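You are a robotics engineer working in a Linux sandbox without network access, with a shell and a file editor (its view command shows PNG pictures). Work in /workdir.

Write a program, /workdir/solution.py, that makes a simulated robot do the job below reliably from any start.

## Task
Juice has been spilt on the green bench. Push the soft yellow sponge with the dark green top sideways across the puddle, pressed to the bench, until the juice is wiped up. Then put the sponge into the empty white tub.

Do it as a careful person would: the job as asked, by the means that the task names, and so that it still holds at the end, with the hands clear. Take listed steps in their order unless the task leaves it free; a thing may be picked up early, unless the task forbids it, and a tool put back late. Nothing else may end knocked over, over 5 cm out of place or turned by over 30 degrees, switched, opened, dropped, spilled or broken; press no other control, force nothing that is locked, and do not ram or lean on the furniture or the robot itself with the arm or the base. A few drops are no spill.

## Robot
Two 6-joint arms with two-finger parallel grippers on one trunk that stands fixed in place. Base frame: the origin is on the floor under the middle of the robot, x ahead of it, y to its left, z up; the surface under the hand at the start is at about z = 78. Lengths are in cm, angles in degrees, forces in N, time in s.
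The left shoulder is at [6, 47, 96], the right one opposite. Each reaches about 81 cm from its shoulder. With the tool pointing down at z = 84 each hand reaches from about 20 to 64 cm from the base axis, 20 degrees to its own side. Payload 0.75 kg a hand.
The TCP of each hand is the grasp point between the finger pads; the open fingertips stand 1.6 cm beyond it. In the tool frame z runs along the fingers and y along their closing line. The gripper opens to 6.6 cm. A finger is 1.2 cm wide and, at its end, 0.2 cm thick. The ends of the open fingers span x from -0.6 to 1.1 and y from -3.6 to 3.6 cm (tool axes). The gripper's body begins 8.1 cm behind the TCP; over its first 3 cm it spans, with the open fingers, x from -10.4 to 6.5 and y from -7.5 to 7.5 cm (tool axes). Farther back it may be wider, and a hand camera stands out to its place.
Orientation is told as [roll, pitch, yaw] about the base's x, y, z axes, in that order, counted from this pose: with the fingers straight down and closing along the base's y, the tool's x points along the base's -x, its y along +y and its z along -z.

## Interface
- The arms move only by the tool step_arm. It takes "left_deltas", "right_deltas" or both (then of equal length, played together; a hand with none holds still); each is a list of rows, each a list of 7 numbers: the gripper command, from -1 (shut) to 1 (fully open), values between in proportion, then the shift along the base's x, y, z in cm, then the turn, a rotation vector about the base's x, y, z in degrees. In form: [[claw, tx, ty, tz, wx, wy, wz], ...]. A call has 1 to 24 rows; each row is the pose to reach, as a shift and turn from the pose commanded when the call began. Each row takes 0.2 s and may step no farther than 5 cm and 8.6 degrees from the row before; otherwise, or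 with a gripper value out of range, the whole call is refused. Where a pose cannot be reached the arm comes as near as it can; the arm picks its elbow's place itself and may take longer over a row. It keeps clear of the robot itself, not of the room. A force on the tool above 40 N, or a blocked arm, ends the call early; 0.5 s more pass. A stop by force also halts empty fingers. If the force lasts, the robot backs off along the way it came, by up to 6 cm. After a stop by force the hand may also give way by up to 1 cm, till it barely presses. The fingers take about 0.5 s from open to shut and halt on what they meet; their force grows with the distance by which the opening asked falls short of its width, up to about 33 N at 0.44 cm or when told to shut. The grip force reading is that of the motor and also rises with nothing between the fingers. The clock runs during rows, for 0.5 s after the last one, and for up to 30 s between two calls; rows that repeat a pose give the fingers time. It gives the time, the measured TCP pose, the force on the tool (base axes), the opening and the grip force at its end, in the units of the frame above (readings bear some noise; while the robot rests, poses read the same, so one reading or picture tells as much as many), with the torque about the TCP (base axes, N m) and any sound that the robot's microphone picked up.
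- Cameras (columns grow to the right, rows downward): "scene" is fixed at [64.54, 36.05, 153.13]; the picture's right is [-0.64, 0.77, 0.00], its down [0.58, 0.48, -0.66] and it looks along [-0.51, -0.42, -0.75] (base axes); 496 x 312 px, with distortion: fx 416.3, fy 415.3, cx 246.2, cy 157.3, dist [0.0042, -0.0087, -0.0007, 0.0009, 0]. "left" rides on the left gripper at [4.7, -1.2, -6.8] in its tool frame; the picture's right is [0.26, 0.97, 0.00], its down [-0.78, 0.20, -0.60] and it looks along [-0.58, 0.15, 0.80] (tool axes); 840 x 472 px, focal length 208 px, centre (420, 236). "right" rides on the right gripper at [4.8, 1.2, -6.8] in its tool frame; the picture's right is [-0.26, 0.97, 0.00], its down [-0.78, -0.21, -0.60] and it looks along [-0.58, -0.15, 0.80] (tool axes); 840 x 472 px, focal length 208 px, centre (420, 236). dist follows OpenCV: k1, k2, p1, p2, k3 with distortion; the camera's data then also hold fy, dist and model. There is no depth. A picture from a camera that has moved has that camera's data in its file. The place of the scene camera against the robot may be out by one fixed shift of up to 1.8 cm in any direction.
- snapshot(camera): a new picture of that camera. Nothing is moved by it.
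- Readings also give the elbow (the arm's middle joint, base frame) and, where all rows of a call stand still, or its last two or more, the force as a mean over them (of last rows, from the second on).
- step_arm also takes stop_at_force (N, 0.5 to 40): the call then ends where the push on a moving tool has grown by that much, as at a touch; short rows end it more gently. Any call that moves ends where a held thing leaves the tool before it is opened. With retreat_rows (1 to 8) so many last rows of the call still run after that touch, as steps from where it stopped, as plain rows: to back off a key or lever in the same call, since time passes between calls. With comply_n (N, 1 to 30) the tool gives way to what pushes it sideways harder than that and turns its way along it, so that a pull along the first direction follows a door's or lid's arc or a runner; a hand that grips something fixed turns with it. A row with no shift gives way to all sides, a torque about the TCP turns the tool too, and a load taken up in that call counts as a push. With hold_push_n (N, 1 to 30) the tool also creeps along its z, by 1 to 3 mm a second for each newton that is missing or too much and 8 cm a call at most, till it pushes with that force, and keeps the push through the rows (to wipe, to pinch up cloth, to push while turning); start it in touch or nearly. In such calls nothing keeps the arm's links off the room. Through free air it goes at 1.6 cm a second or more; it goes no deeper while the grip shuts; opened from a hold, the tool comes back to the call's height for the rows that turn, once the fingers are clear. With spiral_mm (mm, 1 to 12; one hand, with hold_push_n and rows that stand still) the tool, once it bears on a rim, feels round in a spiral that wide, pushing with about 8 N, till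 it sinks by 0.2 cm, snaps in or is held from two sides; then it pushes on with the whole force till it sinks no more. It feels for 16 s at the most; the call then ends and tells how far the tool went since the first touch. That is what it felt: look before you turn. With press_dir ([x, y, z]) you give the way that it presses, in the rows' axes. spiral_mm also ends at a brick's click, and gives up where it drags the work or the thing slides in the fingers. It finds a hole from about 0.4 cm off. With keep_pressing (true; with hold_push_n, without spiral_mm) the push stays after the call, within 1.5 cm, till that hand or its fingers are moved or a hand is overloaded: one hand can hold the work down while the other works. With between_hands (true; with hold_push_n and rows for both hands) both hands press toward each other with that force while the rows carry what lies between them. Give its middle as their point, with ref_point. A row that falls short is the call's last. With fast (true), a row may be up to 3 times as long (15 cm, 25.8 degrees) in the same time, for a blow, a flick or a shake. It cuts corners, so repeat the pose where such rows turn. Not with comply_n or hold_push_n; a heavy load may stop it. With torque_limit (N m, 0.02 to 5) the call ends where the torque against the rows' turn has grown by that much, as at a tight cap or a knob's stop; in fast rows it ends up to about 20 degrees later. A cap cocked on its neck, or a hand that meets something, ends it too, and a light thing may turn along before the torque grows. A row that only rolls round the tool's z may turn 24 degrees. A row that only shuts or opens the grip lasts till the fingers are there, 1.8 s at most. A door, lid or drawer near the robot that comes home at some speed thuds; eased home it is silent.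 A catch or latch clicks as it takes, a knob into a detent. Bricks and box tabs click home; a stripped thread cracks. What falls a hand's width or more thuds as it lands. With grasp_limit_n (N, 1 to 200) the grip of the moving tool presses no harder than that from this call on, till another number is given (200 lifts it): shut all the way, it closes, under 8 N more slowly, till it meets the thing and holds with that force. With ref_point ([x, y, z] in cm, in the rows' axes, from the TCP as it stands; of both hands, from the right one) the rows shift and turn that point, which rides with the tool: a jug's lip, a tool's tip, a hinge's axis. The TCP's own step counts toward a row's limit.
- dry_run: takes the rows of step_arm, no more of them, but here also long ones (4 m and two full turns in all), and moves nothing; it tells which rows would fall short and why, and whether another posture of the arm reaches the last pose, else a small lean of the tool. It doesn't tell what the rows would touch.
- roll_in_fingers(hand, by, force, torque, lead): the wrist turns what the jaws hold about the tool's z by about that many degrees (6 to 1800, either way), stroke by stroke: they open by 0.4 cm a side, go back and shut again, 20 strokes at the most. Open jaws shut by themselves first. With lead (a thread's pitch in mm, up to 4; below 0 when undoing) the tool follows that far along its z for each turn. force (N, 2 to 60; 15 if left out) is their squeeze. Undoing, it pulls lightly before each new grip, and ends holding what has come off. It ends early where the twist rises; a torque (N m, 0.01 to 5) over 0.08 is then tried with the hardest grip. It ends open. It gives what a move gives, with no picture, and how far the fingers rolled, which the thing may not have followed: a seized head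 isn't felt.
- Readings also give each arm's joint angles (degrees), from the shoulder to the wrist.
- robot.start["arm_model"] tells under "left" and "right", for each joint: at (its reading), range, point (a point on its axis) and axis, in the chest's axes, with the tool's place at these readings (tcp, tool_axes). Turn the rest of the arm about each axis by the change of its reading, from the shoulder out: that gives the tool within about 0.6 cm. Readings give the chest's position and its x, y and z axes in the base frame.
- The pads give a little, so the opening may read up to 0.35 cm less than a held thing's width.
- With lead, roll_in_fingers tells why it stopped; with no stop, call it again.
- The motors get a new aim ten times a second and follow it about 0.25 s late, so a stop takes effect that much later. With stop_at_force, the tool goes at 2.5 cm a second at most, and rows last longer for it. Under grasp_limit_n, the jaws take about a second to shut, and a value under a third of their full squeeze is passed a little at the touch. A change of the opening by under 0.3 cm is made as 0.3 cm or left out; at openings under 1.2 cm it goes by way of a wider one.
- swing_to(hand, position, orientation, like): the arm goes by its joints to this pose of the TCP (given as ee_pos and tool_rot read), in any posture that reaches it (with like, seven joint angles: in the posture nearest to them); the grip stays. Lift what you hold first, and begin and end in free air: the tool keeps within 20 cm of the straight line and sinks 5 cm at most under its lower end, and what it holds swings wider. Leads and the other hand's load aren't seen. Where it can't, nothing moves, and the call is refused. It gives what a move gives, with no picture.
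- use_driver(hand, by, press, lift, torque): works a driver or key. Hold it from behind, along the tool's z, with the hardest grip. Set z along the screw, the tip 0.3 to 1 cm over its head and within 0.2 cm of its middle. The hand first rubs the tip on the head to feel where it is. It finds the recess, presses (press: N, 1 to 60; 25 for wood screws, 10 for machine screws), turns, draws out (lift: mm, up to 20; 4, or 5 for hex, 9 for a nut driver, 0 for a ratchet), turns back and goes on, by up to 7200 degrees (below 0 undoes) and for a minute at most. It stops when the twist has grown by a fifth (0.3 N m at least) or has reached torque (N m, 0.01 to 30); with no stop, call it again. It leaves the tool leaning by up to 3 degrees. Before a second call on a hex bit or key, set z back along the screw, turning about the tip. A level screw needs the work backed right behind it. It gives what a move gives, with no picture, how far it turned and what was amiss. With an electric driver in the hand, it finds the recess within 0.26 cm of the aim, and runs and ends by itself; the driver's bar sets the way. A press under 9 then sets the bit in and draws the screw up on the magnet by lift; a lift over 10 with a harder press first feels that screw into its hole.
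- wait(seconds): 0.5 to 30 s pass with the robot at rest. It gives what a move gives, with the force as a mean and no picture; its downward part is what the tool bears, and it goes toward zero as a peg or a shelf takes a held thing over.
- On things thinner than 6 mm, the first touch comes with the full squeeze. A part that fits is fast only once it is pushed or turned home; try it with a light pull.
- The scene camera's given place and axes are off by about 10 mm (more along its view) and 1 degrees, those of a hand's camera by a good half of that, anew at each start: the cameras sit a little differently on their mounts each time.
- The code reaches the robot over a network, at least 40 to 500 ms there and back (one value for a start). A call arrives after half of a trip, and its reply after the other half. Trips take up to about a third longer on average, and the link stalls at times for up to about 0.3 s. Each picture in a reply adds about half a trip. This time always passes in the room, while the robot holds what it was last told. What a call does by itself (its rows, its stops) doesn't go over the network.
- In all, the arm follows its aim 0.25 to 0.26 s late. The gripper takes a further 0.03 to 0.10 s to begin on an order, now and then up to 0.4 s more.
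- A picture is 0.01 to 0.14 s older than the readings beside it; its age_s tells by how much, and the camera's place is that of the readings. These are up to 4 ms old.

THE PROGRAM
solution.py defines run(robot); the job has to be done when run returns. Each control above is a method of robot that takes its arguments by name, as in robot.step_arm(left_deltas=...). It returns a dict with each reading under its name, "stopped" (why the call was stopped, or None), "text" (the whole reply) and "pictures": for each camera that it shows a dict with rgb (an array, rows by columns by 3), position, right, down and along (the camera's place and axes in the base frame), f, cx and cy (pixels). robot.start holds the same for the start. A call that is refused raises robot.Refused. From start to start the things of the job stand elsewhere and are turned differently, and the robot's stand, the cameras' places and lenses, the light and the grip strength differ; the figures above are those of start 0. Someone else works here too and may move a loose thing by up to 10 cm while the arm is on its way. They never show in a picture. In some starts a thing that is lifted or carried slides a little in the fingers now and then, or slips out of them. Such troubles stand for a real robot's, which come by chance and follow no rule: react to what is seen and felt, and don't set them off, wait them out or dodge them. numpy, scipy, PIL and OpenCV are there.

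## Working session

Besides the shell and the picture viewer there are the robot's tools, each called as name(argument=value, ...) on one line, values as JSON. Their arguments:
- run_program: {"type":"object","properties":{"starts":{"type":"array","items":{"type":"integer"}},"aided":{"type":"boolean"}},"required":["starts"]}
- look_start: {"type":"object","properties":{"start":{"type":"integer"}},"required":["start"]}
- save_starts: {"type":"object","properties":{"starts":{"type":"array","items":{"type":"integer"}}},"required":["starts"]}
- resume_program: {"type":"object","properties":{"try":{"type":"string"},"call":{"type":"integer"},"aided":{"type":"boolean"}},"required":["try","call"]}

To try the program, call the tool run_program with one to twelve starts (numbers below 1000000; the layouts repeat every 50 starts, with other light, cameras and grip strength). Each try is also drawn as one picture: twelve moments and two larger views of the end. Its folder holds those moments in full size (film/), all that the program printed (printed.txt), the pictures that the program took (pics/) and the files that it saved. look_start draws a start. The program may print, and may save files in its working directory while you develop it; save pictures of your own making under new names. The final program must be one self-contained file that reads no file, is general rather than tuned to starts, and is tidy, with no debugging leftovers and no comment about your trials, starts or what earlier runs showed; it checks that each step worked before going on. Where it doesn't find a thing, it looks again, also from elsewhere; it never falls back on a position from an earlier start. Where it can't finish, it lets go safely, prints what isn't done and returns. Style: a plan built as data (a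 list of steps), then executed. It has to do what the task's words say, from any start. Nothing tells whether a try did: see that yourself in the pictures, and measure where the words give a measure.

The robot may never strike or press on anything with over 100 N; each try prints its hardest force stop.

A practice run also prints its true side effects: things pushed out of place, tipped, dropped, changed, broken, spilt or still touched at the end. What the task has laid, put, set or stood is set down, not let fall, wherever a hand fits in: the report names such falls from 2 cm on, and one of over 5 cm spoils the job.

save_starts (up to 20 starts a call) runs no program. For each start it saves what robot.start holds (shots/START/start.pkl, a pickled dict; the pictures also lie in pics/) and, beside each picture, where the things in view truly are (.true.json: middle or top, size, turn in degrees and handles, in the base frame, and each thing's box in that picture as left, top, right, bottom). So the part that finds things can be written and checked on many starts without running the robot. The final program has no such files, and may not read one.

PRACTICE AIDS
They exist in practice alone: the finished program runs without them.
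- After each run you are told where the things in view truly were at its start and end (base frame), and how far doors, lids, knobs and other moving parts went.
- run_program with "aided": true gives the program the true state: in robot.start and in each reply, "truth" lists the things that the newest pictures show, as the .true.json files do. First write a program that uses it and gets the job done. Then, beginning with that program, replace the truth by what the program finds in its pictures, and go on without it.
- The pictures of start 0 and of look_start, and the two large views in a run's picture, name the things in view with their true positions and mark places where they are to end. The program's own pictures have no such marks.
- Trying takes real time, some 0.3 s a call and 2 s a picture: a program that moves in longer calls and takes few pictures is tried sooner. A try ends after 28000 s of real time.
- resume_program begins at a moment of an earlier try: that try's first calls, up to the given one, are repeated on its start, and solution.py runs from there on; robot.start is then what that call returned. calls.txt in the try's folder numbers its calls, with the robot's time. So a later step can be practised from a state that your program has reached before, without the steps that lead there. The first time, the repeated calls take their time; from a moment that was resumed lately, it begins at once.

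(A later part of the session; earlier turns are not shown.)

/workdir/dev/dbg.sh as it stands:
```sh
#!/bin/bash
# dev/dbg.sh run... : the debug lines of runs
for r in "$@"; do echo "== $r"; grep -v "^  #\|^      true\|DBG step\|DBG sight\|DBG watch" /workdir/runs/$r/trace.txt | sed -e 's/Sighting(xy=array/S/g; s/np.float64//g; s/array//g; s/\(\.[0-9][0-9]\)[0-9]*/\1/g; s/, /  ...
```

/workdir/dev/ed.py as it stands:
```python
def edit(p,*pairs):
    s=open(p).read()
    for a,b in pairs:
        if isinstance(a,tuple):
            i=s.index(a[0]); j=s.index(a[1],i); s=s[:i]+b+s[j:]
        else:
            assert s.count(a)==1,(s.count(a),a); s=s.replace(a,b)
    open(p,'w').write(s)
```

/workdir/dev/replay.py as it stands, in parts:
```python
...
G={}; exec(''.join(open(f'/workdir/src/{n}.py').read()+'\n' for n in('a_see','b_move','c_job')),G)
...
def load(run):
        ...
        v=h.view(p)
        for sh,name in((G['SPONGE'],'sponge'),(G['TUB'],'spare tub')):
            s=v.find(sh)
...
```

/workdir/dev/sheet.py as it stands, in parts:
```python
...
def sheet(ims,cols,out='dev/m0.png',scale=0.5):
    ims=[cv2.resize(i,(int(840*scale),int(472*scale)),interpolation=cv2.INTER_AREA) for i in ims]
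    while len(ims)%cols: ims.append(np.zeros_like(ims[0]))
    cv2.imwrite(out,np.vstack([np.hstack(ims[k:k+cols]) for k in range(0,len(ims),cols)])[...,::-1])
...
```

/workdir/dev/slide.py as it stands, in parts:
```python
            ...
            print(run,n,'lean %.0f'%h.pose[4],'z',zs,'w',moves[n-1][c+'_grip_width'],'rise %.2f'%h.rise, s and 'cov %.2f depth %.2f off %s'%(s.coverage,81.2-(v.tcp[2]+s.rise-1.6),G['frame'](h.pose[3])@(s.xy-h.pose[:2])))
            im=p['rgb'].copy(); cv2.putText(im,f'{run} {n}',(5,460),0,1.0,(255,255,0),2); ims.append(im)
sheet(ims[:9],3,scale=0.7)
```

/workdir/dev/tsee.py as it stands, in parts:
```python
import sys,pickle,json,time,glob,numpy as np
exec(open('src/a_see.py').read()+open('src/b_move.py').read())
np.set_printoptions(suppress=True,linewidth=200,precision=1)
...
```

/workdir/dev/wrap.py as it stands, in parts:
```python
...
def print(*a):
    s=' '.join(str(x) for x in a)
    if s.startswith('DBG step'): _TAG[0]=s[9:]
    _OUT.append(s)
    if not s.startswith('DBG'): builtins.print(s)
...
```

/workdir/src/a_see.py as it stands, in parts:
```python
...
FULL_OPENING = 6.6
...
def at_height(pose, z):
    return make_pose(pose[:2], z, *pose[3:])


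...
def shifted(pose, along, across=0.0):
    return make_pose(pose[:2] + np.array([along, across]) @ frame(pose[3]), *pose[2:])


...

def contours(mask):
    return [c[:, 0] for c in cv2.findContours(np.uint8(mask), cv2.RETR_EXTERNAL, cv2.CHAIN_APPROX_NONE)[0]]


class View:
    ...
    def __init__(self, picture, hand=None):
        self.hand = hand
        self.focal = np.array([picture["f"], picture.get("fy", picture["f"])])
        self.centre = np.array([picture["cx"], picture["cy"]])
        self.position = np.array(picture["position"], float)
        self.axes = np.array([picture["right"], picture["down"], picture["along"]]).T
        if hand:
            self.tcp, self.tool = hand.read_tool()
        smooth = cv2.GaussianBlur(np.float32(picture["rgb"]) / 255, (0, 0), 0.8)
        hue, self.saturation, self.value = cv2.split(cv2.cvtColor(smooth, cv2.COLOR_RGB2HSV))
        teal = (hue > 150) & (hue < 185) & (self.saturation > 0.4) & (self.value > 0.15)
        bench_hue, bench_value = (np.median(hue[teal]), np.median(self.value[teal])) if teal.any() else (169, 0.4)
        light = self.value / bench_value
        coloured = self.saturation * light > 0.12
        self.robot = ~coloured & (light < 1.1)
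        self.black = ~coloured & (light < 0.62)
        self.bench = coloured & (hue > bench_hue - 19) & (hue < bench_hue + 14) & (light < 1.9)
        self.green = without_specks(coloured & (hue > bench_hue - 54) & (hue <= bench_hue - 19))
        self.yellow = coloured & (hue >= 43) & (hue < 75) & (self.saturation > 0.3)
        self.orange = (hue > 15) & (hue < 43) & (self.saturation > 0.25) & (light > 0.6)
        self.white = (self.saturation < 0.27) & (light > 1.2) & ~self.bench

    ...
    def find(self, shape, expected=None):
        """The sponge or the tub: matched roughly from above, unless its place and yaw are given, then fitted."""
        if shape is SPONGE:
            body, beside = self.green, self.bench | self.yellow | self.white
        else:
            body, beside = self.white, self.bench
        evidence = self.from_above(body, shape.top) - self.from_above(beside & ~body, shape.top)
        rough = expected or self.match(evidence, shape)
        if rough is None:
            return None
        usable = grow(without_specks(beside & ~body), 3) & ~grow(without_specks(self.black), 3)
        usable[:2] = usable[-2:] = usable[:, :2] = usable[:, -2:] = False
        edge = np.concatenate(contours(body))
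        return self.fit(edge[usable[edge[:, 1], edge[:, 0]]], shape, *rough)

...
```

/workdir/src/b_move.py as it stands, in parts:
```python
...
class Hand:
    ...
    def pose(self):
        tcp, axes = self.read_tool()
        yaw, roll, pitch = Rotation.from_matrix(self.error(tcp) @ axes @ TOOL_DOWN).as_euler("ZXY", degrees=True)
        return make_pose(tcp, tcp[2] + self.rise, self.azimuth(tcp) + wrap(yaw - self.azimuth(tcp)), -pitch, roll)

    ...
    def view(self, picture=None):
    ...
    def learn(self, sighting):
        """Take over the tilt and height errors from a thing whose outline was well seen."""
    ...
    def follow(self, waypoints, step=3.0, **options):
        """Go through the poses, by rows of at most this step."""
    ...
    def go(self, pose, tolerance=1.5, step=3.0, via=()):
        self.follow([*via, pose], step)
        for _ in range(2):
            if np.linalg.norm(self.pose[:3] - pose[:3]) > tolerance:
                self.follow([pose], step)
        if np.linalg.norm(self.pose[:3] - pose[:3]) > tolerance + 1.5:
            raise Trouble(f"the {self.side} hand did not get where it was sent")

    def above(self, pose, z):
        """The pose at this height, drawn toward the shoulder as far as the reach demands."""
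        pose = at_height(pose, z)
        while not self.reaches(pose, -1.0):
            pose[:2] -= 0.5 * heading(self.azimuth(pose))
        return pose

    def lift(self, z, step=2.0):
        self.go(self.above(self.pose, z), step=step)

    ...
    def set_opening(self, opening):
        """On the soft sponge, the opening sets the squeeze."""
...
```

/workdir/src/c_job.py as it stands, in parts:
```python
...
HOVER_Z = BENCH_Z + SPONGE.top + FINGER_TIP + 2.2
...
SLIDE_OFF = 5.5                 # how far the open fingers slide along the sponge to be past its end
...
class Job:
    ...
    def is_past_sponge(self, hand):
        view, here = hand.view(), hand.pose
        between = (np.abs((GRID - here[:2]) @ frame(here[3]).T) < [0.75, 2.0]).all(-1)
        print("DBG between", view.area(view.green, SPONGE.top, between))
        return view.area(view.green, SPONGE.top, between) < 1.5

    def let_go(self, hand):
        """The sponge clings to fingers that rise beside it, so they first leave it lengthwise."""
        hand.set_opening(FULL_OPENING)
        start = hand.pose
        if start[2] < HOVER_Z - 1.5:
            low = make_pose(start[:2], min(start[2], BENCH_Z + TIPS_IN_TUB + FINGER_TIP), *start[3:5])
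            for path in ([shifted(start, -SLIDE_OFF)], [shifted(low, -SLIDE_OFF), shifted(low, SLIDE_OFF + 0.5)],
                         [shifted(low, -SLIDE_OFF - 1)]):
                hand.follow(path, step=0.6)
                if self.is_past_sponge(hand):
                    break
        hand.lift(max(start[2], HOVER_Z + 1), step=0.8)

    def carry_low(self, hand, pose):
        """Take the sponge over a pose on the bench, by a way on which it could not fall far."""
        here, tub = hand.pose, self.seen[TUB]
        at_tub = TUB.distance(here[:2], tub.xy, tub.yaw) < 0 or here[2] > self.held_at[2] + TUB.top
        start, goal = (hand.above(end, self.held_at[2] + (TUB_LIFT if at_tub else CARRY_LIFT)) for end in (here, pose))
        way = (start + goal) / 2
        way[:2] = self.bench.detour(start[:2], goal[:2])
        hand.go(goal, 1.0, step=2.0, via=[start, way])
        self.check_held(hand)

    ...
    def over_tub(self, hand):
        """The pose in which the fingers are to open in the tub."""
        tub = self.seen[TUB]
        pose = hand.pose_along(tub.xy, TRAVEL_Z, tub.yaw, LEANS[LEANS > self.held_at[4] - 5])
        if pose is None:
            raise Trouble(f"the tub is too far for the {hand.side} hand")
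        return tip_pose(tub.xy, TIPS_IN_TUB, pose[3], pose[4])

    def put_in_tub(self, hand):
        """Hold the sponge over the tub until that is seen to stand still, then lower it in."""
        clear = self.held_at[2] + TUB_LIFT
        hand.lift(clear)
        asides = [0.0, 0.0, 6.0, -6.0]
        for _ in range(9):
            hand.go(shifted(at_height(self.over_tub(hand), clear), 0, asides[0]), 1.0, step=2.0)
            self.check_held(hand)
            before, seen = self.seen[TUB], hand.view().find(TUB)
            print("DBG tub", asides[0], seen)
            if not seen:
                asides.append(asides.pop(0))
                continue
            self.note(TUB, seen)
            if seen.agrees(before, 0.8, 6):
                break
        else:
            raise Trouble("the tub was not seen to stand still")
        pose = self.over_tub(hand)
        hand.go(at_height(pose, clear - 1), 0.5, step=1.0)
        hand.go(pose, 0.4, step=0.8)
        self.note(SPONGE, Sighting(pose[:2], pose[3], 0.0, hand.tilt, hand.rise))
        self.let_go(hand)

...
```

View /workdir/dev/m0.png

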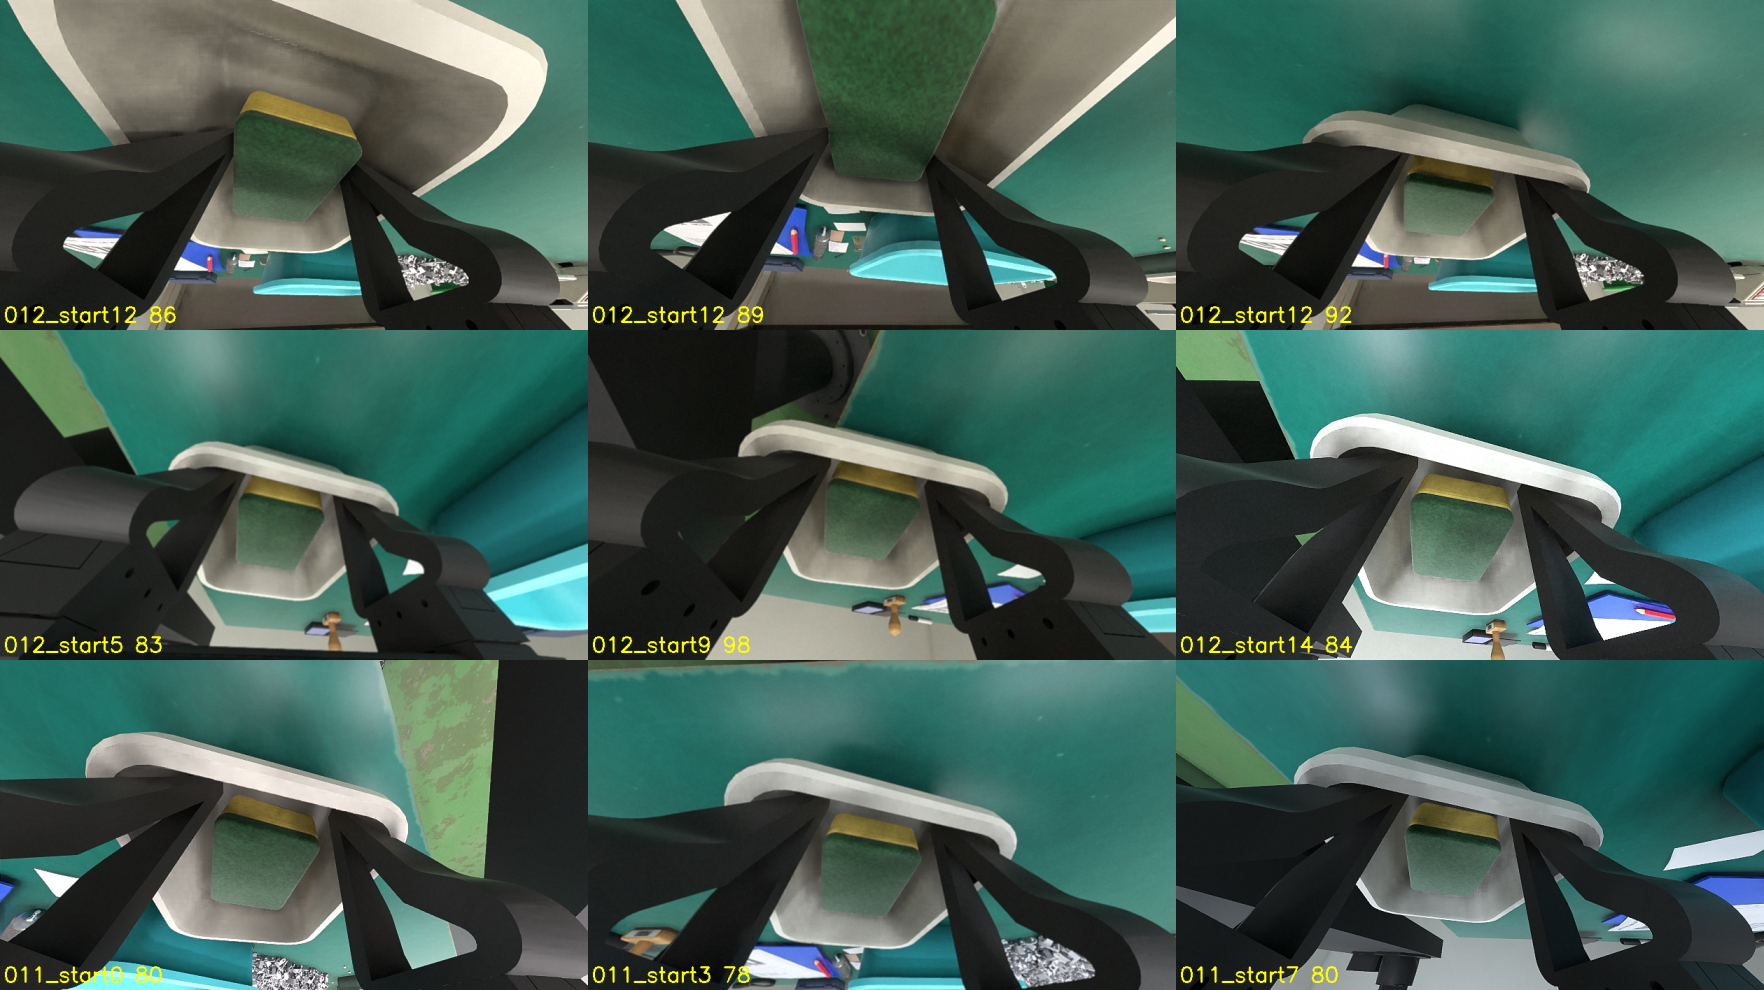

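```bash
cd /workdir && python3 - <<'EOF'
import sys; sys.path.insert(0,'dev')
from ed import edit
edit('src/c_job.py',
(('    def let_go(self','    def carry_low'),'''    def let_go(self, hand):
        """The sponge clings to fingers that rise beside it, so they first leave it lengthwise."""
        hand.set_opening(FULL_OPENING)
        start = hand.pose
        for raised in (0.0, 0.5, -0.4) if start[2] < HOVER_Z - 1.5 else ():
            level = at_height(start, start[2] + raised)
            if raised:
                hand.glide(level)       # this also brings back what was dragged along
            hand.glide(shifted(level, -SLIDE_OFF))
            if self.is_past_sponge(hand):
                break
        hand.lift(max(start[2], HOVER_Z + 1), step=0.8)

'''))
edit('src/b_move.py',
('''    def above(self, pose, z):
''','''    def glide(self, pose):
        """Go slowly and in short legs, each of which makes up for what the one before has strayed."""
        start = self.pose
        for share in (0.15, 0.35, 0.65, 1.0):
            self.follow([start + share * (pose - start)], step=0.6)

    def above(self, pose, z):
'''))
EOF
cat > dev/inhand.py <<'EOF'
import sys,re,numpy as np,cv2
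sys.path.insert(0,'/workdir/dev')
from replay import *
from sheet import sheet
ims=[]
for run in sys.argv[1:]:
    for tag,n,c,h,p,T in load(run):
        if h is None: continue
        v=h.view(p)
        if v.tcp[2]>84 and h.opening==6.6:
            s=v.find(G['SPONGE'])
            if s and np.linalg.norm(s.xy-v.tcp[:2])<8: h.learn(s)
        if 'spare tub' in T: tub=T['spare tub']
        if tag.startswith('put') and h.opening<6:
            s=v.find(G['TUB'])
            print(run,n,s and 'cov %.2f err %s yaw %.0f rise %.2f'%(s.coverage,s.xy-tub['centre'][:2],G['wrap'](s.yaw-tub['yaw'],180),s.rise-h.rise))
            im=p['rgb'].copy()
            for cc in G['contours'](v.white): cv2.polylines(im,[cc],True,(255,0,0),2)
            cv2.putText(im,f'{run} {n}',(5,460),0,1.0,(255,255,0),2); ims.append(im)
sheet(ims[:9],3,scale=0.7)
EOF
python3 dev/inhand.py 012_start{12,5,9,14} 011_start{0,3,7}
```

```text
012_start12 80 cov 0.44 err [ 0.24 -0.3 ] yaw 3 rise 0.64
012_start5 78 cov 0.58 err [ 0.47 -0.08] yaw -2 rise 0.10
012_start9 85 None
012_start9 87 None
012_start9 89 None
012_start9 91 cov 0.36 err [-0.11  0.09] yaw -0 rise -0.24
012_start9 93 cov 0.36 err [-0.17  0.06] yaw -1 rise -0.27
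012_start14 78 cov 0.33 err [ 0.   -0.52] yaw 3 rise 0.31
011_start0 75 cov 0.44 err [0.54 0.27] yaw -7 rise 0.04
011_start3 73 cov 0.44 err [ 0.2  -0.19] yaw -1 rise 0.28
011_start7 75 cov 0.42 err [-0.2  -0.35] yaw -0 rise 0.03
```

View /workdir/dev/m0.png

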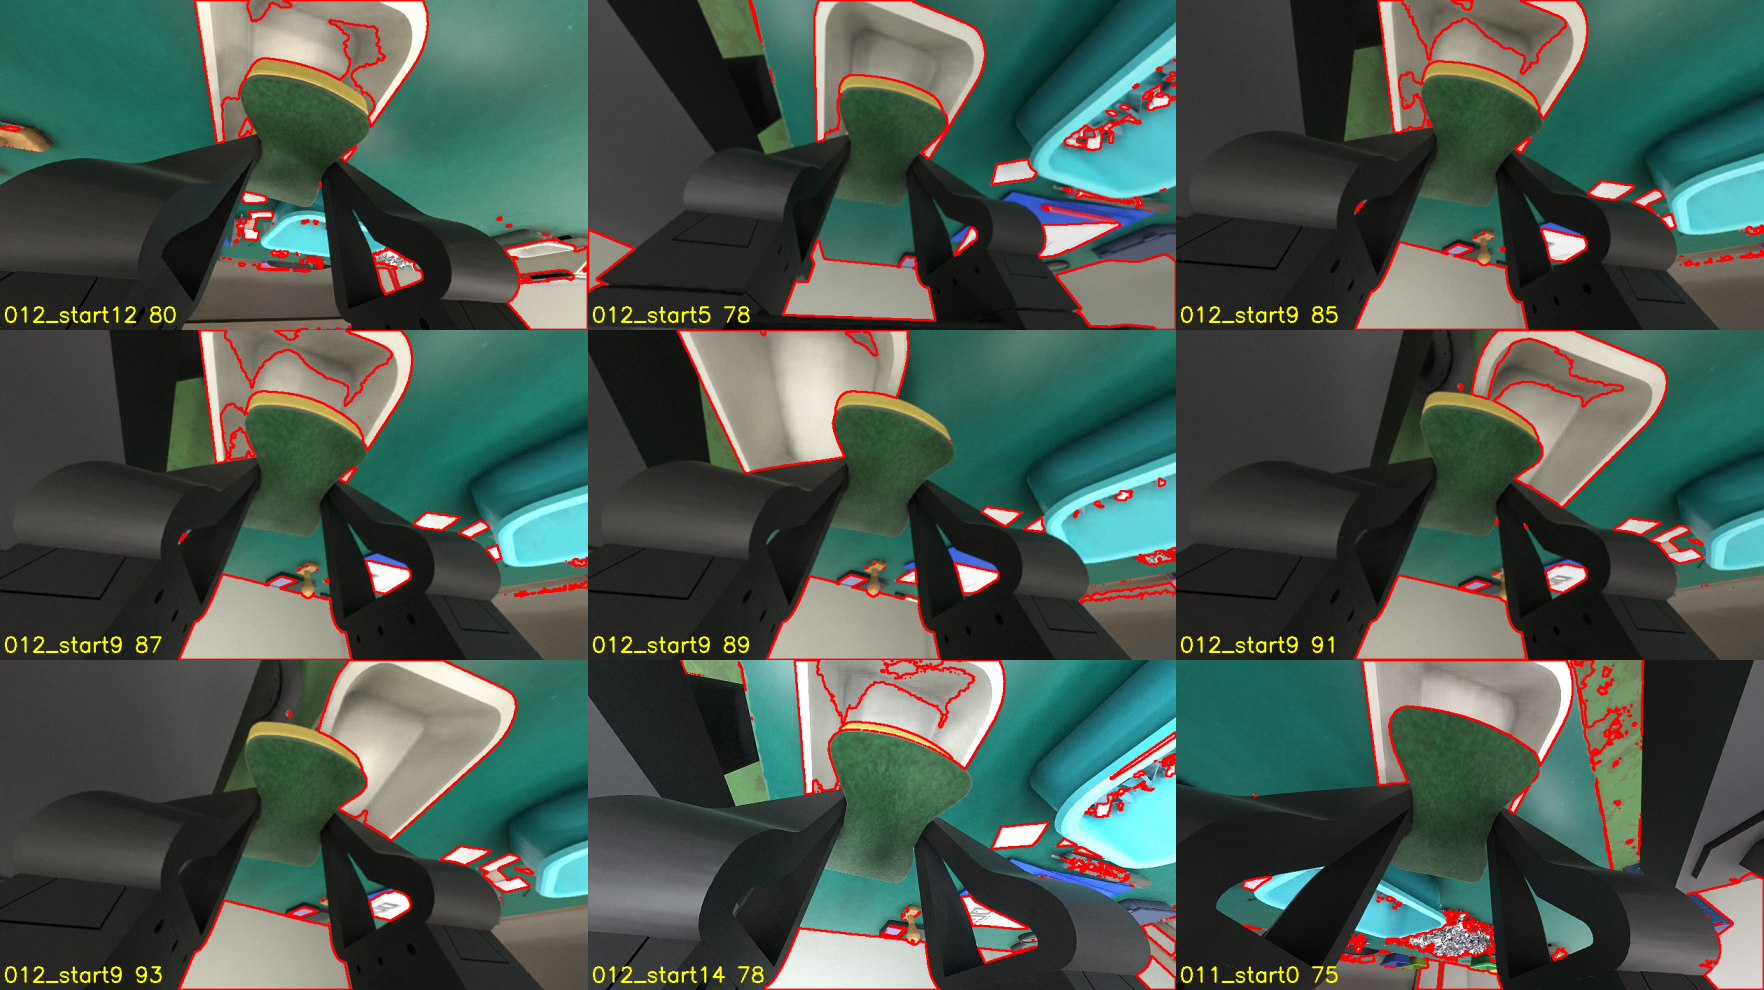

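```bash
cd /workdir && python3 - <<'EOF'
import sys; sys.path.insert(0,'dev')
from ed import edit
edit('src/a_see.py',
('''            body, beside = self.white, self.bench
''','''            body, beside = self.white, self.ground
'''),
('''        self.white = (self''','''        self.ground = self.bench | coloured & (hue >= 75) & (hue <= bench_hue - 54)     # or the floor beyond it
        self.white = (self'''))
edit('src/c_job.py',
('''            hand.go(shifted(at_height(self.over_tub(hand), clear), 0, asides[0]), 1.0, step=2.0)
''','''            pose = at_height(self.over_tub(hand), clear)
            hand.go(hand.above(shifted(pose, -2.0 - 0.12 * pose[4], asides[0]), clear), 1.0, step=2.0)
'''),
('''        hand.go(at_height(pose, clear - 1), 0.5, step=1.0)
''','''        hand.go(at_height(pose, clear - 0.5), 0.5, step=1.0)
'''))
EOF
python3 dev/inhand.py 012_start{12,5,9,14} 011_start{0,3,7}; python3 dev/build.py debug; python3 dev/fake.py 13 | tail -2
```

```text
012_start12 80 cov 0.44 err [ 0.23 -0.26] yaw 3 rise 0.63
012_start5 78 cov 0.58 err [ 0.47 -0.08] yaw -2 rise 0.10
012_start9 85 cov 0.42 err [0.5  0.34] yaw -0 rise 0.17
012_start9 87 cov 0.42 err [0.5  0.34] yaw -0 rise 0.13
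012_start9 89 None
012_start9 91 cov 0.50 err [0.72 0.56] yaw -0 rise 0.14
012_start9 93 cov 0.44 err [0.79 0.63] yaw -1 rise 0.09
012_start14 78 cov 0.33 err [ 0.   -0.52] yaw 3 rise 0.31
011_start0 75 cov 0.44 err [0.4  0.16] yaw -7 rise 0.04
011_start3 73 cov 0.44 err [ 0.2  -0.19] yaw -1 rise 0.28
011_start7 75 cov 0.42 err [-0.2  -0.35] yaw -0 rise 0.03
1095 lines
13 96.8 [ 34.86  19.28 -69.  ] [ 34.3  19.5 -69. ]
```

run_program(starts=[1,2,13,18,62,59], aided=true)

```text
start 1: the program ran to its end; ended at 134 s after 106 calls; force stops 0; side effects: none; picture: runs/013_start1/film.png
truly, at the start (base frame, cm): sponge middle [41.4, -21.3, 79.6]; spare tub middle [36.4, 27.6, 80.7], turned -106.0 degrees; hinge lug middle [54.2, 19.4, 79.8], turned 56.0 degrees; hinge lug middle [54.8, 25.5, 79.2], turned 116.0 degrees; hinge lug middle [54.2, 21.0, 79.4], turned -39.0 degrees; hinge lug middle [55.8, 26.1, 80.1], turned -62.0 degrees; hinge lug middle [54.7, 27.3, 78.6], turned -112.0 degrees; hinge lug middle [54.2, 30.0, 79.7], turned 165.0 degrees; hinge lug middle [55.7, 22.9, 79.2], turned 125.0 degrees; hinge lug middle [56.0, 29.5, 80.0], turned 118.0 degrees; hinge lug middle [55.8, 20.7, 79.2], turned 178.0 degrees; hinge lug middle [58.1, 22.5, 80.3], turned -43.0 degrees; hinge lug middle [56.8, 25.2, 78.5], turned -178.0 degrees; hinge lug middle [56.5, 28.0, 78.6], turned 100.0 degrees; turquoise parts tub middle [59.7, 25.8, 81.7], turned 82.0 degrees; hinge lug middle [58.4, 21.6, 79.4], turned 1.0 degrees
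truly, at the end (base frame, cm): sponge middle [35.9, 26.5, 80.0]; spare tub middle [36.4, 27.6, 80.7], turned -106.0 degrees; hinge lug middle [54.2, 30.0, 79.7], turned 165.0 degrees; hinge lug middle [54.7, 27.3, 78.6], turned -112.0 degrees; hinge lug middle [54.8, 25.5, 79.2], turned 116.0 degrees; hinge lug middle [55.8, 26.1, 80.1], turned -62.0 degrees; hinge lug middle [56.0, 29.5, 80.0], turned 118.0 degrees; hinge lug middle [55.6, 31.7, 79.9], turned -76.0 degrees; hinge lug middle [56.0, 34.8, 78.9], turned -92.0 degrees; hinge lug middle [54.2, 21.0, 79.4], turned -39.0 degrees; ink pad middle [54.6, -34.0, 78.9], turned 90.0 degrees; rubber stamp middle [54.0, -20.0, 81.9], turned -90.0 degrees; hinge lug middle [54.2, 19.4, 79.8], turned 56.0 degrees; hinge lug middle [56.5, 28.0, 78.6], turned 100.0 degrees; hinge lug middle [56.4, 30.0, 79.2], turned -140.0 degrees; hinge lug middle [55.7, 22.9, 79.2], turned 125.0 degrees
truly, parts that move: ink pad lid turns from 0 (shut) to 180 (open) degrees: 180 at the start, 180 to 180 on the way, 180 at the end
The juice is wiped up and the sponge is in the tub.

start 2: the program ran to its end; ended at 151 s after 95 calls; force stops 0; side effects: none; picture: runs/013_start2/film.png
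truly, at the start (base frame, cm): sponge middle [42.6, -23.5, 79.6]; spare tub middle [30.5, 23.6, 80.7], turned -172.0 degrees; rubber stamp middle [54.0, -15.0, 81.9], turned -90.0 degrees; ink pad middle [54.6, -29.0, 78.9], turned 90.0 degrees; ink pad lid middle [62.0, -29.0, 79.5], turned to 180.0 degrees (shut 0.0, open 180.0); hinge lug middle [55.8, 25.7, 79.2], turned 178.0 degrees; hinge lug middle [57.9, 23.1, 79.2], turned -18.0 degrees; hinge lug middle [59.0, 22.7, 79.5], turned 93.0 degrees; hinge lug middle [58.1, 27.4, 80.3], turned -43.0 degrees; hinge lug middle [58.4, 26.5, 79.4], turned 1.0 degrees; hinge lug middle [59.0, 23.1, 79.8], turned 178.0 degrees; hinge lug middle [59.7, 24.7, 79.8], turned 20.0 degrees; hinge lug middle [56.8, 30.2, 78.5], turned -178.0 degrees; white paper scrap middle [59.5, 14.5, 78.1], its own corners [[63.5, 13.6, 78.0], [61.4, 18.1, 78.0], [55.5, 15.4, 78.0], [57.6, 10.9, 78.0]], 100% lying open; hinge lug middle [60.6, 22.3, 79.7], turned 99.0 degrees; turquoise parts tub middle [59.7, 30.8, 81.7], turned 82.0 degrees
truly, at the end (base frame, cm): sponge middle [31.6, 24.3, 80.0]; spare tub middle [30.5, 23.7, 80.7], turned -172.0 degrees; ink pad middle [54.6, -29.0, 78.9], turned 90.0 degrees; hinge lug middle [58.1, 27.4, 80.3], turned -43.0 degrees; turquoise parts tub middle [59.7, 30.8, 81.7], turned 82.0 degrees; rubber stamp middle [54.0, -15.0, 81.9], turned -90.0 degrees; hinge lug middle [59.0, 22.7, 79.5], turned 93.0 degrees; hinge lug middle [59.7, 24.7, 79.8], turned 20.0 degrees; hinge lug middle [60.6, 22.3, 79.7], turned 99.0 degrees; hinge lug middle [62.1, 31.6, 78.6], turned -129.0 degrees; hinge lug middle [60.6, 39.2, 79.8], turned -125.0 degrees; hinge lug middle [63.1, 30.1, 79.3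], turned -24.0 degrees; ink pad lid middle [62.0, -29.0, 79.5], turned to 180.0 degrees (shut 0.0, open 180.0); hinge lug middle [64.1, 29.5, 78.6], turned -41.0 degrees; white paper scrap middle [59.5, 14.5, 78.1], its own corners [[63.5, 13.6, 78.0], [61.4, 18.1, 78.0], [55.5, 15.4, 78.0], [57.6, 10.9, 78.0]], 100% lying open; hinge lug middle [63.1, 50.8, 79.2], turned 4.0 degrees
truly, parts that move: ink pad lid turns from 0 (shut) to 180 (open) degrees: 180 at the start, 180 to 180 on the way, 180 at the end
The juice is wiped up and the sponge is in the tub.

start 13: the program ran to its end; ended at 129 s after 101 calls; force stops 0; side effects: none; picture: runs/013_start13/film.png
truly, at the start (base frame, cm): sponge middle [32.0, -7.5, 79.6]; spare tub middle [34.3, 19.5, 80.7], turned -69.0 degrees; rubber stamp middle [54.0, -20.0, 81.9], turned -90.0 degrees; ink pad middle [54.6, -34.0, 78.9], turned 90.0 degrees; white paper scrap middle [59.5, 9.5, 78.1], its own corners [[63.5, 8.6, 78.0], [61.4, 13.1, 78.0], [55.5, 10.4, 78.0], [57.6, 5.9, 78.0]], 100% lying open; hinge lug middle [59.0, 17.7, 79.5], turned 93.0 degrees; hinge lug middle [57.9, 18.1, 79.2], turned -18.0 degrees; ink pad lid middle [62.0, -34.0, 79.5], turned to 180.0 degrees (shut 0.0, open 180.0); hinge lug middle [60.6, 17.3, 79.7], turned 99.0 degrees; hinge lug middle [58.1, 22.4, 80.3], turned -43.0 degrees; hinge lug middle [59.0, 18.1, 79.8], turned 178.0 degrees; hinge lug middle [58.4, 21.5, 79.4], turned 1.0 degrees; turquoise parts tub middle [59.7, 25.8, 81.7], turned 82.0 degrees
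truly, at the end (base frame, cm): sponge middle [34.7, 18.9, 80.0]; spare tub middle [34.3, 19.5, 80.7], turned -69.0 degrees; rubber stamp middle [54.0, -20.0, 81.9], turned -90.0 degrees; ink pad middle [54.6, -34.0, 78.9], turned 90.0 degrees; turquoise parts tub middle [59.7, 25.8, 81.7], turned 82.0 degrees; hinge lug middle [58.4, 25.8, 79.2], turned -86.0 degrees; hinge lug middle [59.4, 25.1, 79.2], turned -164.0 degrees; hinge lug middle [58.8, 24.7, 79.6], turned -165.0 degrees; hinge lug middle [60.0, 29.4, 79.4], turned -65.0 degrees; hinge lug middle [60.1, 31.3, 79.2], turned -72.0 degrees; hinge lug middle [60.7, 32.4, 79.7], turned 171.0 degrees; hinge lug middle [60.6, 34.2, 79.8], turned -125.0 degrees; hinge lug middle [62.5, 29.9, 79.8], turned -13.0 degrees; hinge lug middle [62.2, 27.6, 79.3], turned -129.0 degrees; hinge lug middle [62.1, 26.6, 78.6], turned -129.0 degrees; ink pad lid middle [62.0, -34.0, 79.5], turned to 180.0 degrees (shut 0.0, open 180.0)
truly, parts that move: ink pad lid turns from 0 (shut) to 180 (open) degrees: 180 at the start, 180 to 180 on the way, 180 at the end
The juice is wiped up and the sponge is in the tub.

start 18: the program ran to its end; ended at 162 s after 100 calls; force stops 0; side effects: none; picture: runs/013_start18/film.png
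truly, at the start (base frame, cm): sponge middle [28.8, -19.9, 79.6]; spare tub middle [40.2, 17.1, 80.7], turned 95.0 degrees; hinge lug middle [54.2, 19.3, 79.8], turned 56.0 degrees; hinge lug middle [54.2, 21.0, 79.4], turned -39.0 degrees; hinge lug middle [54.8, 25.5, 79.2], turned 116.0 degrees; hinge lug middle [55.7, 22.9, 79.2], turned 125.0 degrees; hinge lug middle [55.8, 20.7, 79.2], turned 178.0 degrees; hinge lug middle [55.8, 26.1, 80.1], turned -62.0 degrees; hinge lug middle [54.7, 27.3, 78.6], turned -112.0 degrees; hinge lug middle [58.1, 22.4, 80.3], turned -43.0 degrees; hinge lug middle [58.4, 21.5, 79.4], turned 1.0 degrees; hinge lug middle [56.8, 25.2, 78.5], turned -178.0 degrees; hinge lug middle [54.2, 30.0, 79.7], turned 165.0 degrees; hinge lug middle [56.0, 29.5, 80.0], turned 118.0 degrees; hinge lug middle [59.0, 18.1, 79.8], turned 178.0 degrees; hinge lug middle [59.7, 19.7, 79.8], turned 20.0 degrees
truly, at the end (base frame, cm): sponge middle [40.2, 16.2, 80.0]; spare tub middle [40.2, 17.1, 80.7], turned 95.0 degrees; hinge lug middle [54.2, 30.0, 79.7], turned 165.0 degrees; hinge lug middle [54.7, 27.3, 78.6], turned -112.0 degrees; hinge lug middle [54.8, 25.5, 79.2], turned 116.0 degrees; hinge lug middle [55.8, 26.1, 80.1], turned -62.0 degrees; hinge lug middle [56.0, 29.5, 80.0], turned 118.0 degrees; ink pad middle [54.6, -34.0, 78.9], turned 90.0 degrees; hinge lug middle [55.6, 31.7, 79.9], turned -76.0 degrees; rubber stamp middle [54.0, -20.0, 81.9], turned -90.0 degrees; hinge lug middle [56.0, 34.8, 78.9], turned -92.0 degrees; hinge lug middle [54.2, 21.0, 79.4], turned -39.0 degrees; hinge lug middle [56.5, 28.0, 78.6], turned 100.0 degrees; hinge lug middle [54.2, 19.3, 79.8], turned 56.0 degrees; hinge lug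 middle [56.4, 30.0, 79.2], turned -140.0 degrees; hinge lug middle [56.8, 25.2, 78.5], turned -178.0 degrees
truly, parts that move: ink pad lid turns from 0 (shut) to 180 (open) degrees: 180 at the start, 180 to 180 on the way, 180 at the end
The juice is wiped up and the sponge is in the tub.

start 62: the program ran to its end; ended at 172 s after 102 calls; force stops 0; side effects: none; picture: runs/013_start62/film.png
truly, at the start (base frame, cm): sponge middle [36.8, -31.7, 79.6]; spare tub middle [44.6, 6.6, 80.7], turned 4.0 degrees; rubber stamp middle [59.0, -25.0, 81.9], turned -90.0 degrees; ink pad middle [59.6, -39.0, 78.9], turned 90.0 degrees
truly, at the end (base frame, cm): sponge middle [44.7, 7.0, 80.0]; spare tub middle [43.9, 6.7, 80.7], turned 4.0 degrees; rubber stamp middle [59.0, -25.0, 81.9], turned -90.0 degrees; hinge lug middle [61.0, 29.8, 78.9], turned -92.0 degrees; hinge lug middle [61.0, 24.5, 80.0], turned 118.0 degrees; ink pad middle [59.6, -39.0, 78.9], turned 90.0 degrees; hinge lug middle [61.5, 23.0, 78.6], turned 100.0 degrees; hinge lug middle [63.6, 28.5, 78.5], turned -130.0 degrees; hinge lug middle [64.1, 25.8, 79.8], turned -39.0 degrees; hinge lug middle [61.8, 20.2, 78.5], turned -178.0 degrees; turquoise parts tub middle [64.7, 20.8, 81.7], turned 82.0 degrees; hinge lug middle [65.0, 24.4, 79.4], turned -65.0 degrees; hinge lug middle [65.1, 26.3, 79.2], turned -72.0 degrees; hinge lug middle [65.6, 29.2, 79.8], turned -125.0 degrees; hinge lug middle [63.4, 20.8, 79.2], turned -86.0 degrees; hinge lug middle [63.1, 17.4, 80.3], turned -43.0 degrees
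truly, parts that move: ink pad lid turns from 0 (shut) to 180 (open) degrees: 180 at the start, 180 to 180 on the way, 180 at the end
The juice is wiped up and the sponge is in the tub.

start 59: the program ran to its end; ended at 140 s after 97 calls; force stops 0; side effects: none; picture: runs/013_start59/film.png
truly, at the start (base frame, cm): sponge middle [36.1, -21.9, 79.6]; spare tub middle [29.4, 8.1, 80.7], turned 111.0 degrees; rubber stamp middle [54.0, -20.0, 81.9], turned -90.0 degrees; ink pad middle [54.6, -34.0, 78.9], turned 90.0 degrees; hinge lug middle [54.2, 19.3, 79.8], turned 56.0 degrees; hinge lug middle [54.2, 21.0, 79.4], turned -39.0 degrees; ink pad lid middle [62.0, -34.0, 79.5], turned to 180.0 degrees (shut 0.0, open 180.0); white paper scrap middle [59.5, 9.5, 78.1], its own corners [[63.5, 8.6, 78.0], [61.4, 13.1, 78.0], [55.5, 10.4, 78.0], [57.6, 5.9, 78.0]], 100% lying open; hinge lug middle [55.7, 22.9, 79.2], turned 125.0 degrees; hinge lug middle [54.8, 25.5, 79.2], turned 116.0 degrees; hinge lug middle [59.0, 18.1, 79.8], turned 178.0 degrees; hinge lug middle [58.4, 21.5, 79.4], turned 1.0 degrees; hinge lug middle [58.1, 22.4, 80.3], turned -43.0 degrees; hinge lug middle [55.8, 26.1, 80.1], turned -62.0 degrees; hinge lug middle [59.7, 19.7, 79.8], turned 20.0 degrees; hinge lug middle [54.7, 27.3, 78.6], turned -112.0 degrees
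truly, at the end (base frame, cm): sponge middle [29.3, 7.4, 80.0]; spare tub middle [29.1, 8.2, 80.7], turned 111.0 degrees; hinge lug middle [54.2, 30.0, 79.7], turned 165.0 degrees; hinge lug middle [54.7, 27.3, 78.6], turned -112.0 degrees; hinge lug middle [54.8, 25.5, 79.2], turned 116.0 degrees; hinge lug middle [55.8, 26.1, 80.1], turned -62.0 degrees; ink pad middle [54.6, -34.0, 78.9], turned 90.0 degrees; rubber stamp middle [54.0, -20.0, 81.9], turned -90.0 degrees; hinge lug middle [56.0, 29.5, 80.0], turned 118.0 degrees; hinge lug middle [54.2, 21.0, 79.4], turned -39.0 degrees; hinge lug middle [55.6, 31.7, 79.9], turned -76.0 degrees; hinge lug middle [56.0, 34.8, 78.9], turned -92.0 degrees; hinge lug middle [54.2, 19.3, 79.8], turned 56.0 degrees; hinge lug middle [55.7, 22.9, 79.2], turned 125.0 degrees; turquoise parts tub middle [59.7, 25.8, 81.7], turned 82.0 degrees; hinge lug middle [58.8, 24.7, 79.6], turned -165.0 degrees
truly, parts that move: ink pad lid turns from 0 (shut) to 180 (open) degrees: 180 at the start, 180 to 180 on the way, 180 at the end
The juice is wiped up and the sponge is in the tub.
```

```bash
cd /workdir && W=90 dev/dbg.sh 013_start{1,2,13,18,62,59} | sed -e 's/stroke[^;]*;//g; s/held_at[^;]*;//g; s/The juice is wiped.*//' | cut -c1-900
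```

```text
== 013_start1
puddle [47.48 -2. ] 44.66;entry (([ 1.11 -0.07]) 0.88 (-0.05) (-2.28));relay ((-0.16) ([30. -1.4 80.62 90. -0. 0. ]) ([ 30. -0.5 85. -90. 0. 0. ]));between 0.0;left [];in tub 0.0 0.0;entry (([ 1.05 -0.11]) 0.77 (-0.15) (-0.29));tub 0.0 None;tub 0.0 None;tub 6.0 None;tub -6.0 S([36.61 27.79]) yaw=(73.52) cov=0.5 tilt=([-1.73 -2.89]) rise=(0.12));between 0.0;in tub 49.63 0.0;
  #43 t51.1 r n20 d[11.73 -8.56 -0.04] -> [47.37, -1.03, 79.62] rot [-1.7, -15.3, 49.2] F [0.4, -2.7, 0.3] w 4.02 g 6.6 P stopped in row 17 (right hand): the held thing left the tool; 
  #44 t52.4 r n10 d[ 7.15 -6.31  0.35] -> [47.91, -1.32, 79.79] rot [-3.2, -15.7, 48.9] F [-3.0, -6.0, 0.2] w 3.94 g 7.1 P stopped in row 4 (right hand): the held thing left the tool; 
  #47 t58.7 r n20 d[-11.55   4.36   0.  ] -> [50.76, -8.85, 79.91] rot [-5.9, -16.3, 47.2] F [-7.7, -7.0, 1.5] w 3.98 g 6.6 P stopped in row 14 (right hand): the held thing left the tool; 
== 013_start2
puddle [46.14 2.27] 42.89;entry (([0.97 0.07]) 0.88 (-0.03) (-0.76));relay ((-0.15) ([28.5 -1.4 80.69 90. 0.06 0. ]) ([ 28.5 -0.5 85. -90. 0. 0. ]));between 0.0;left [];in tub 0.0 0.0;entry (([ 1.1 -0.02]) 0.91 (-0.03) (0.78));tub 0.0 S([30.93 23.35]) yaw=(8.80) cov=0.41 tilt=([-1. 0.68]) rise=(0.36));between 0.0;in tub 54.04 0.0;
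== 013_start13
puddle [45.78 -2.53] 42.79;entry (([1.03 0.04]) 0.88 (0.05) (0.72));relay ((-0.15) ([28.5 -1.4 80.86 90. 0.43 0. ]) ([ 28.5 -0.5 85. -90. 0. 0. ]));between 0.0;left [];in tub 0.0 0.0;entry (([ 0.95 -0.24]) 0.80 (0.04) (-2.40));tub 0.0 S([34.49 19.15]) yaw=(114.45) cov=0.58 tilt=([2.87 1.14]) rise=(0.15));between 0.0;in tub 48.85 0.0;
  #30 t35.8 r n2 d[0.22 0.35 4.53] -> [33.29, -8.53, 83.12] rot [-1.1, 2.1, 87.9] F [5.8, 8.5, 0.6] w 3.82 g 5.9  stopped in row 2 (right hand): the held thing left the tool; 
  #82 t105.9 l n2 d[ 0.15 -0.26  4.02] -> [29.15, -0.41, 83.35] rot [-1.8, -0.1, -87.9] F [4.2, -8.2, 0.8] w 3.98 g 5.6  stopped in row 2 (left hand): the held thing left the tool; 
  #83 t107.1 l n1 d[ 0.19 -0.44  1.61] -> [29.11, -0.41, 83.36] rot [-1.9, -0.1, -87.8] F [3.9, -8.5, 0.9] w 3.77 g 6.5  stopped in row 1 (left hand): the held thing left the tool; 
== 013_start18
puddle [47.97 -2.84] 44.88;entry (([0.74 0.11]) 0.86 (0.07) (4.28));relay ((-0.18) ([ 33.45 0.22 80.77 120. 0.29 0. ]) ([ 33. 1. 85. -60. 0. 0.]));between 0.68;left [];in tub 0.0 0.0;entry (([1.02 0.05]) 0.88 (-0.16) (-1.00));tub 0.0 S([40.39 17.29]) yaw=(95.73) cov=0.55 tilt=([ 3.2 -0.82]) rise=(0.09));between 0.0;in tub 49.68 0.0;
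  #83 t133.6 l n2 d[ 0.17 -0.24  4.11] -> [34.01, 2.2, 83.53] rot [-1.7, 2.2, -60.1] F [2.2, -1.7, -0.7] w 3.96 g 6.2  stopped in row 2 (left hand): the held thing left the tool; 
== 013_start62
puddle [51.6 -7.43] 44.16;entry (([0.91 0.04]) 0.91 (-0.05) (1.81));relay ((-1.92) ([33. -5.9 80.88 90. 0.09 0. ]) ([ 33. -5. 85. -90. 16. 0.]));between 0.0;left [];in tub 0.0 0.0;entry (([ 1.29 -0.14]) 0.88 (0.03) (-1.64));tub 0.0 S([44.79 6.82]) yaw=(6.55) cov=0.55 tilt=([2.87 2.45]) rise=(0.28));tub 0.0 S([44.81 6.75]) yaw=(6.61) cov=0.52 tilt=([2.75 2.31]) rise=(0.30));between 0.0;in tub 53.94 0.0;
== 013_start59
puddle [46.42 -2.74] 42.78;entry (([0.73 0.18]) 0.86 (0.06) (3.44));relay ((-1.06) ([ 30.23 -7.37 80.91 105. 0.41 0. ]) ([ 30. -6.5 85. -75. 12. 0. ]));between 0.0;left [];in tub 0.0 0.0;entry (([ 1.36 -0.16]) 0.88 (0.02) (-2.62));tub 0.0 S([29.79 8.46]) yaw=(110.85) cov=0.47 tilt=([ 0.14 -1.94]) rise=(0.36));between 0.0;in tub 51.99 0.0;
  #29 t39.3 r n2 d[0.57 0.29 4.54] -> [37.09, -22.61, 80.88] rot [2.6, -2.0, 98.8] F [-0.2, -0.7, 2.1] w 3.74 g 7.8  stopped in row 1 (right hand): the held thing left the tool; 
```

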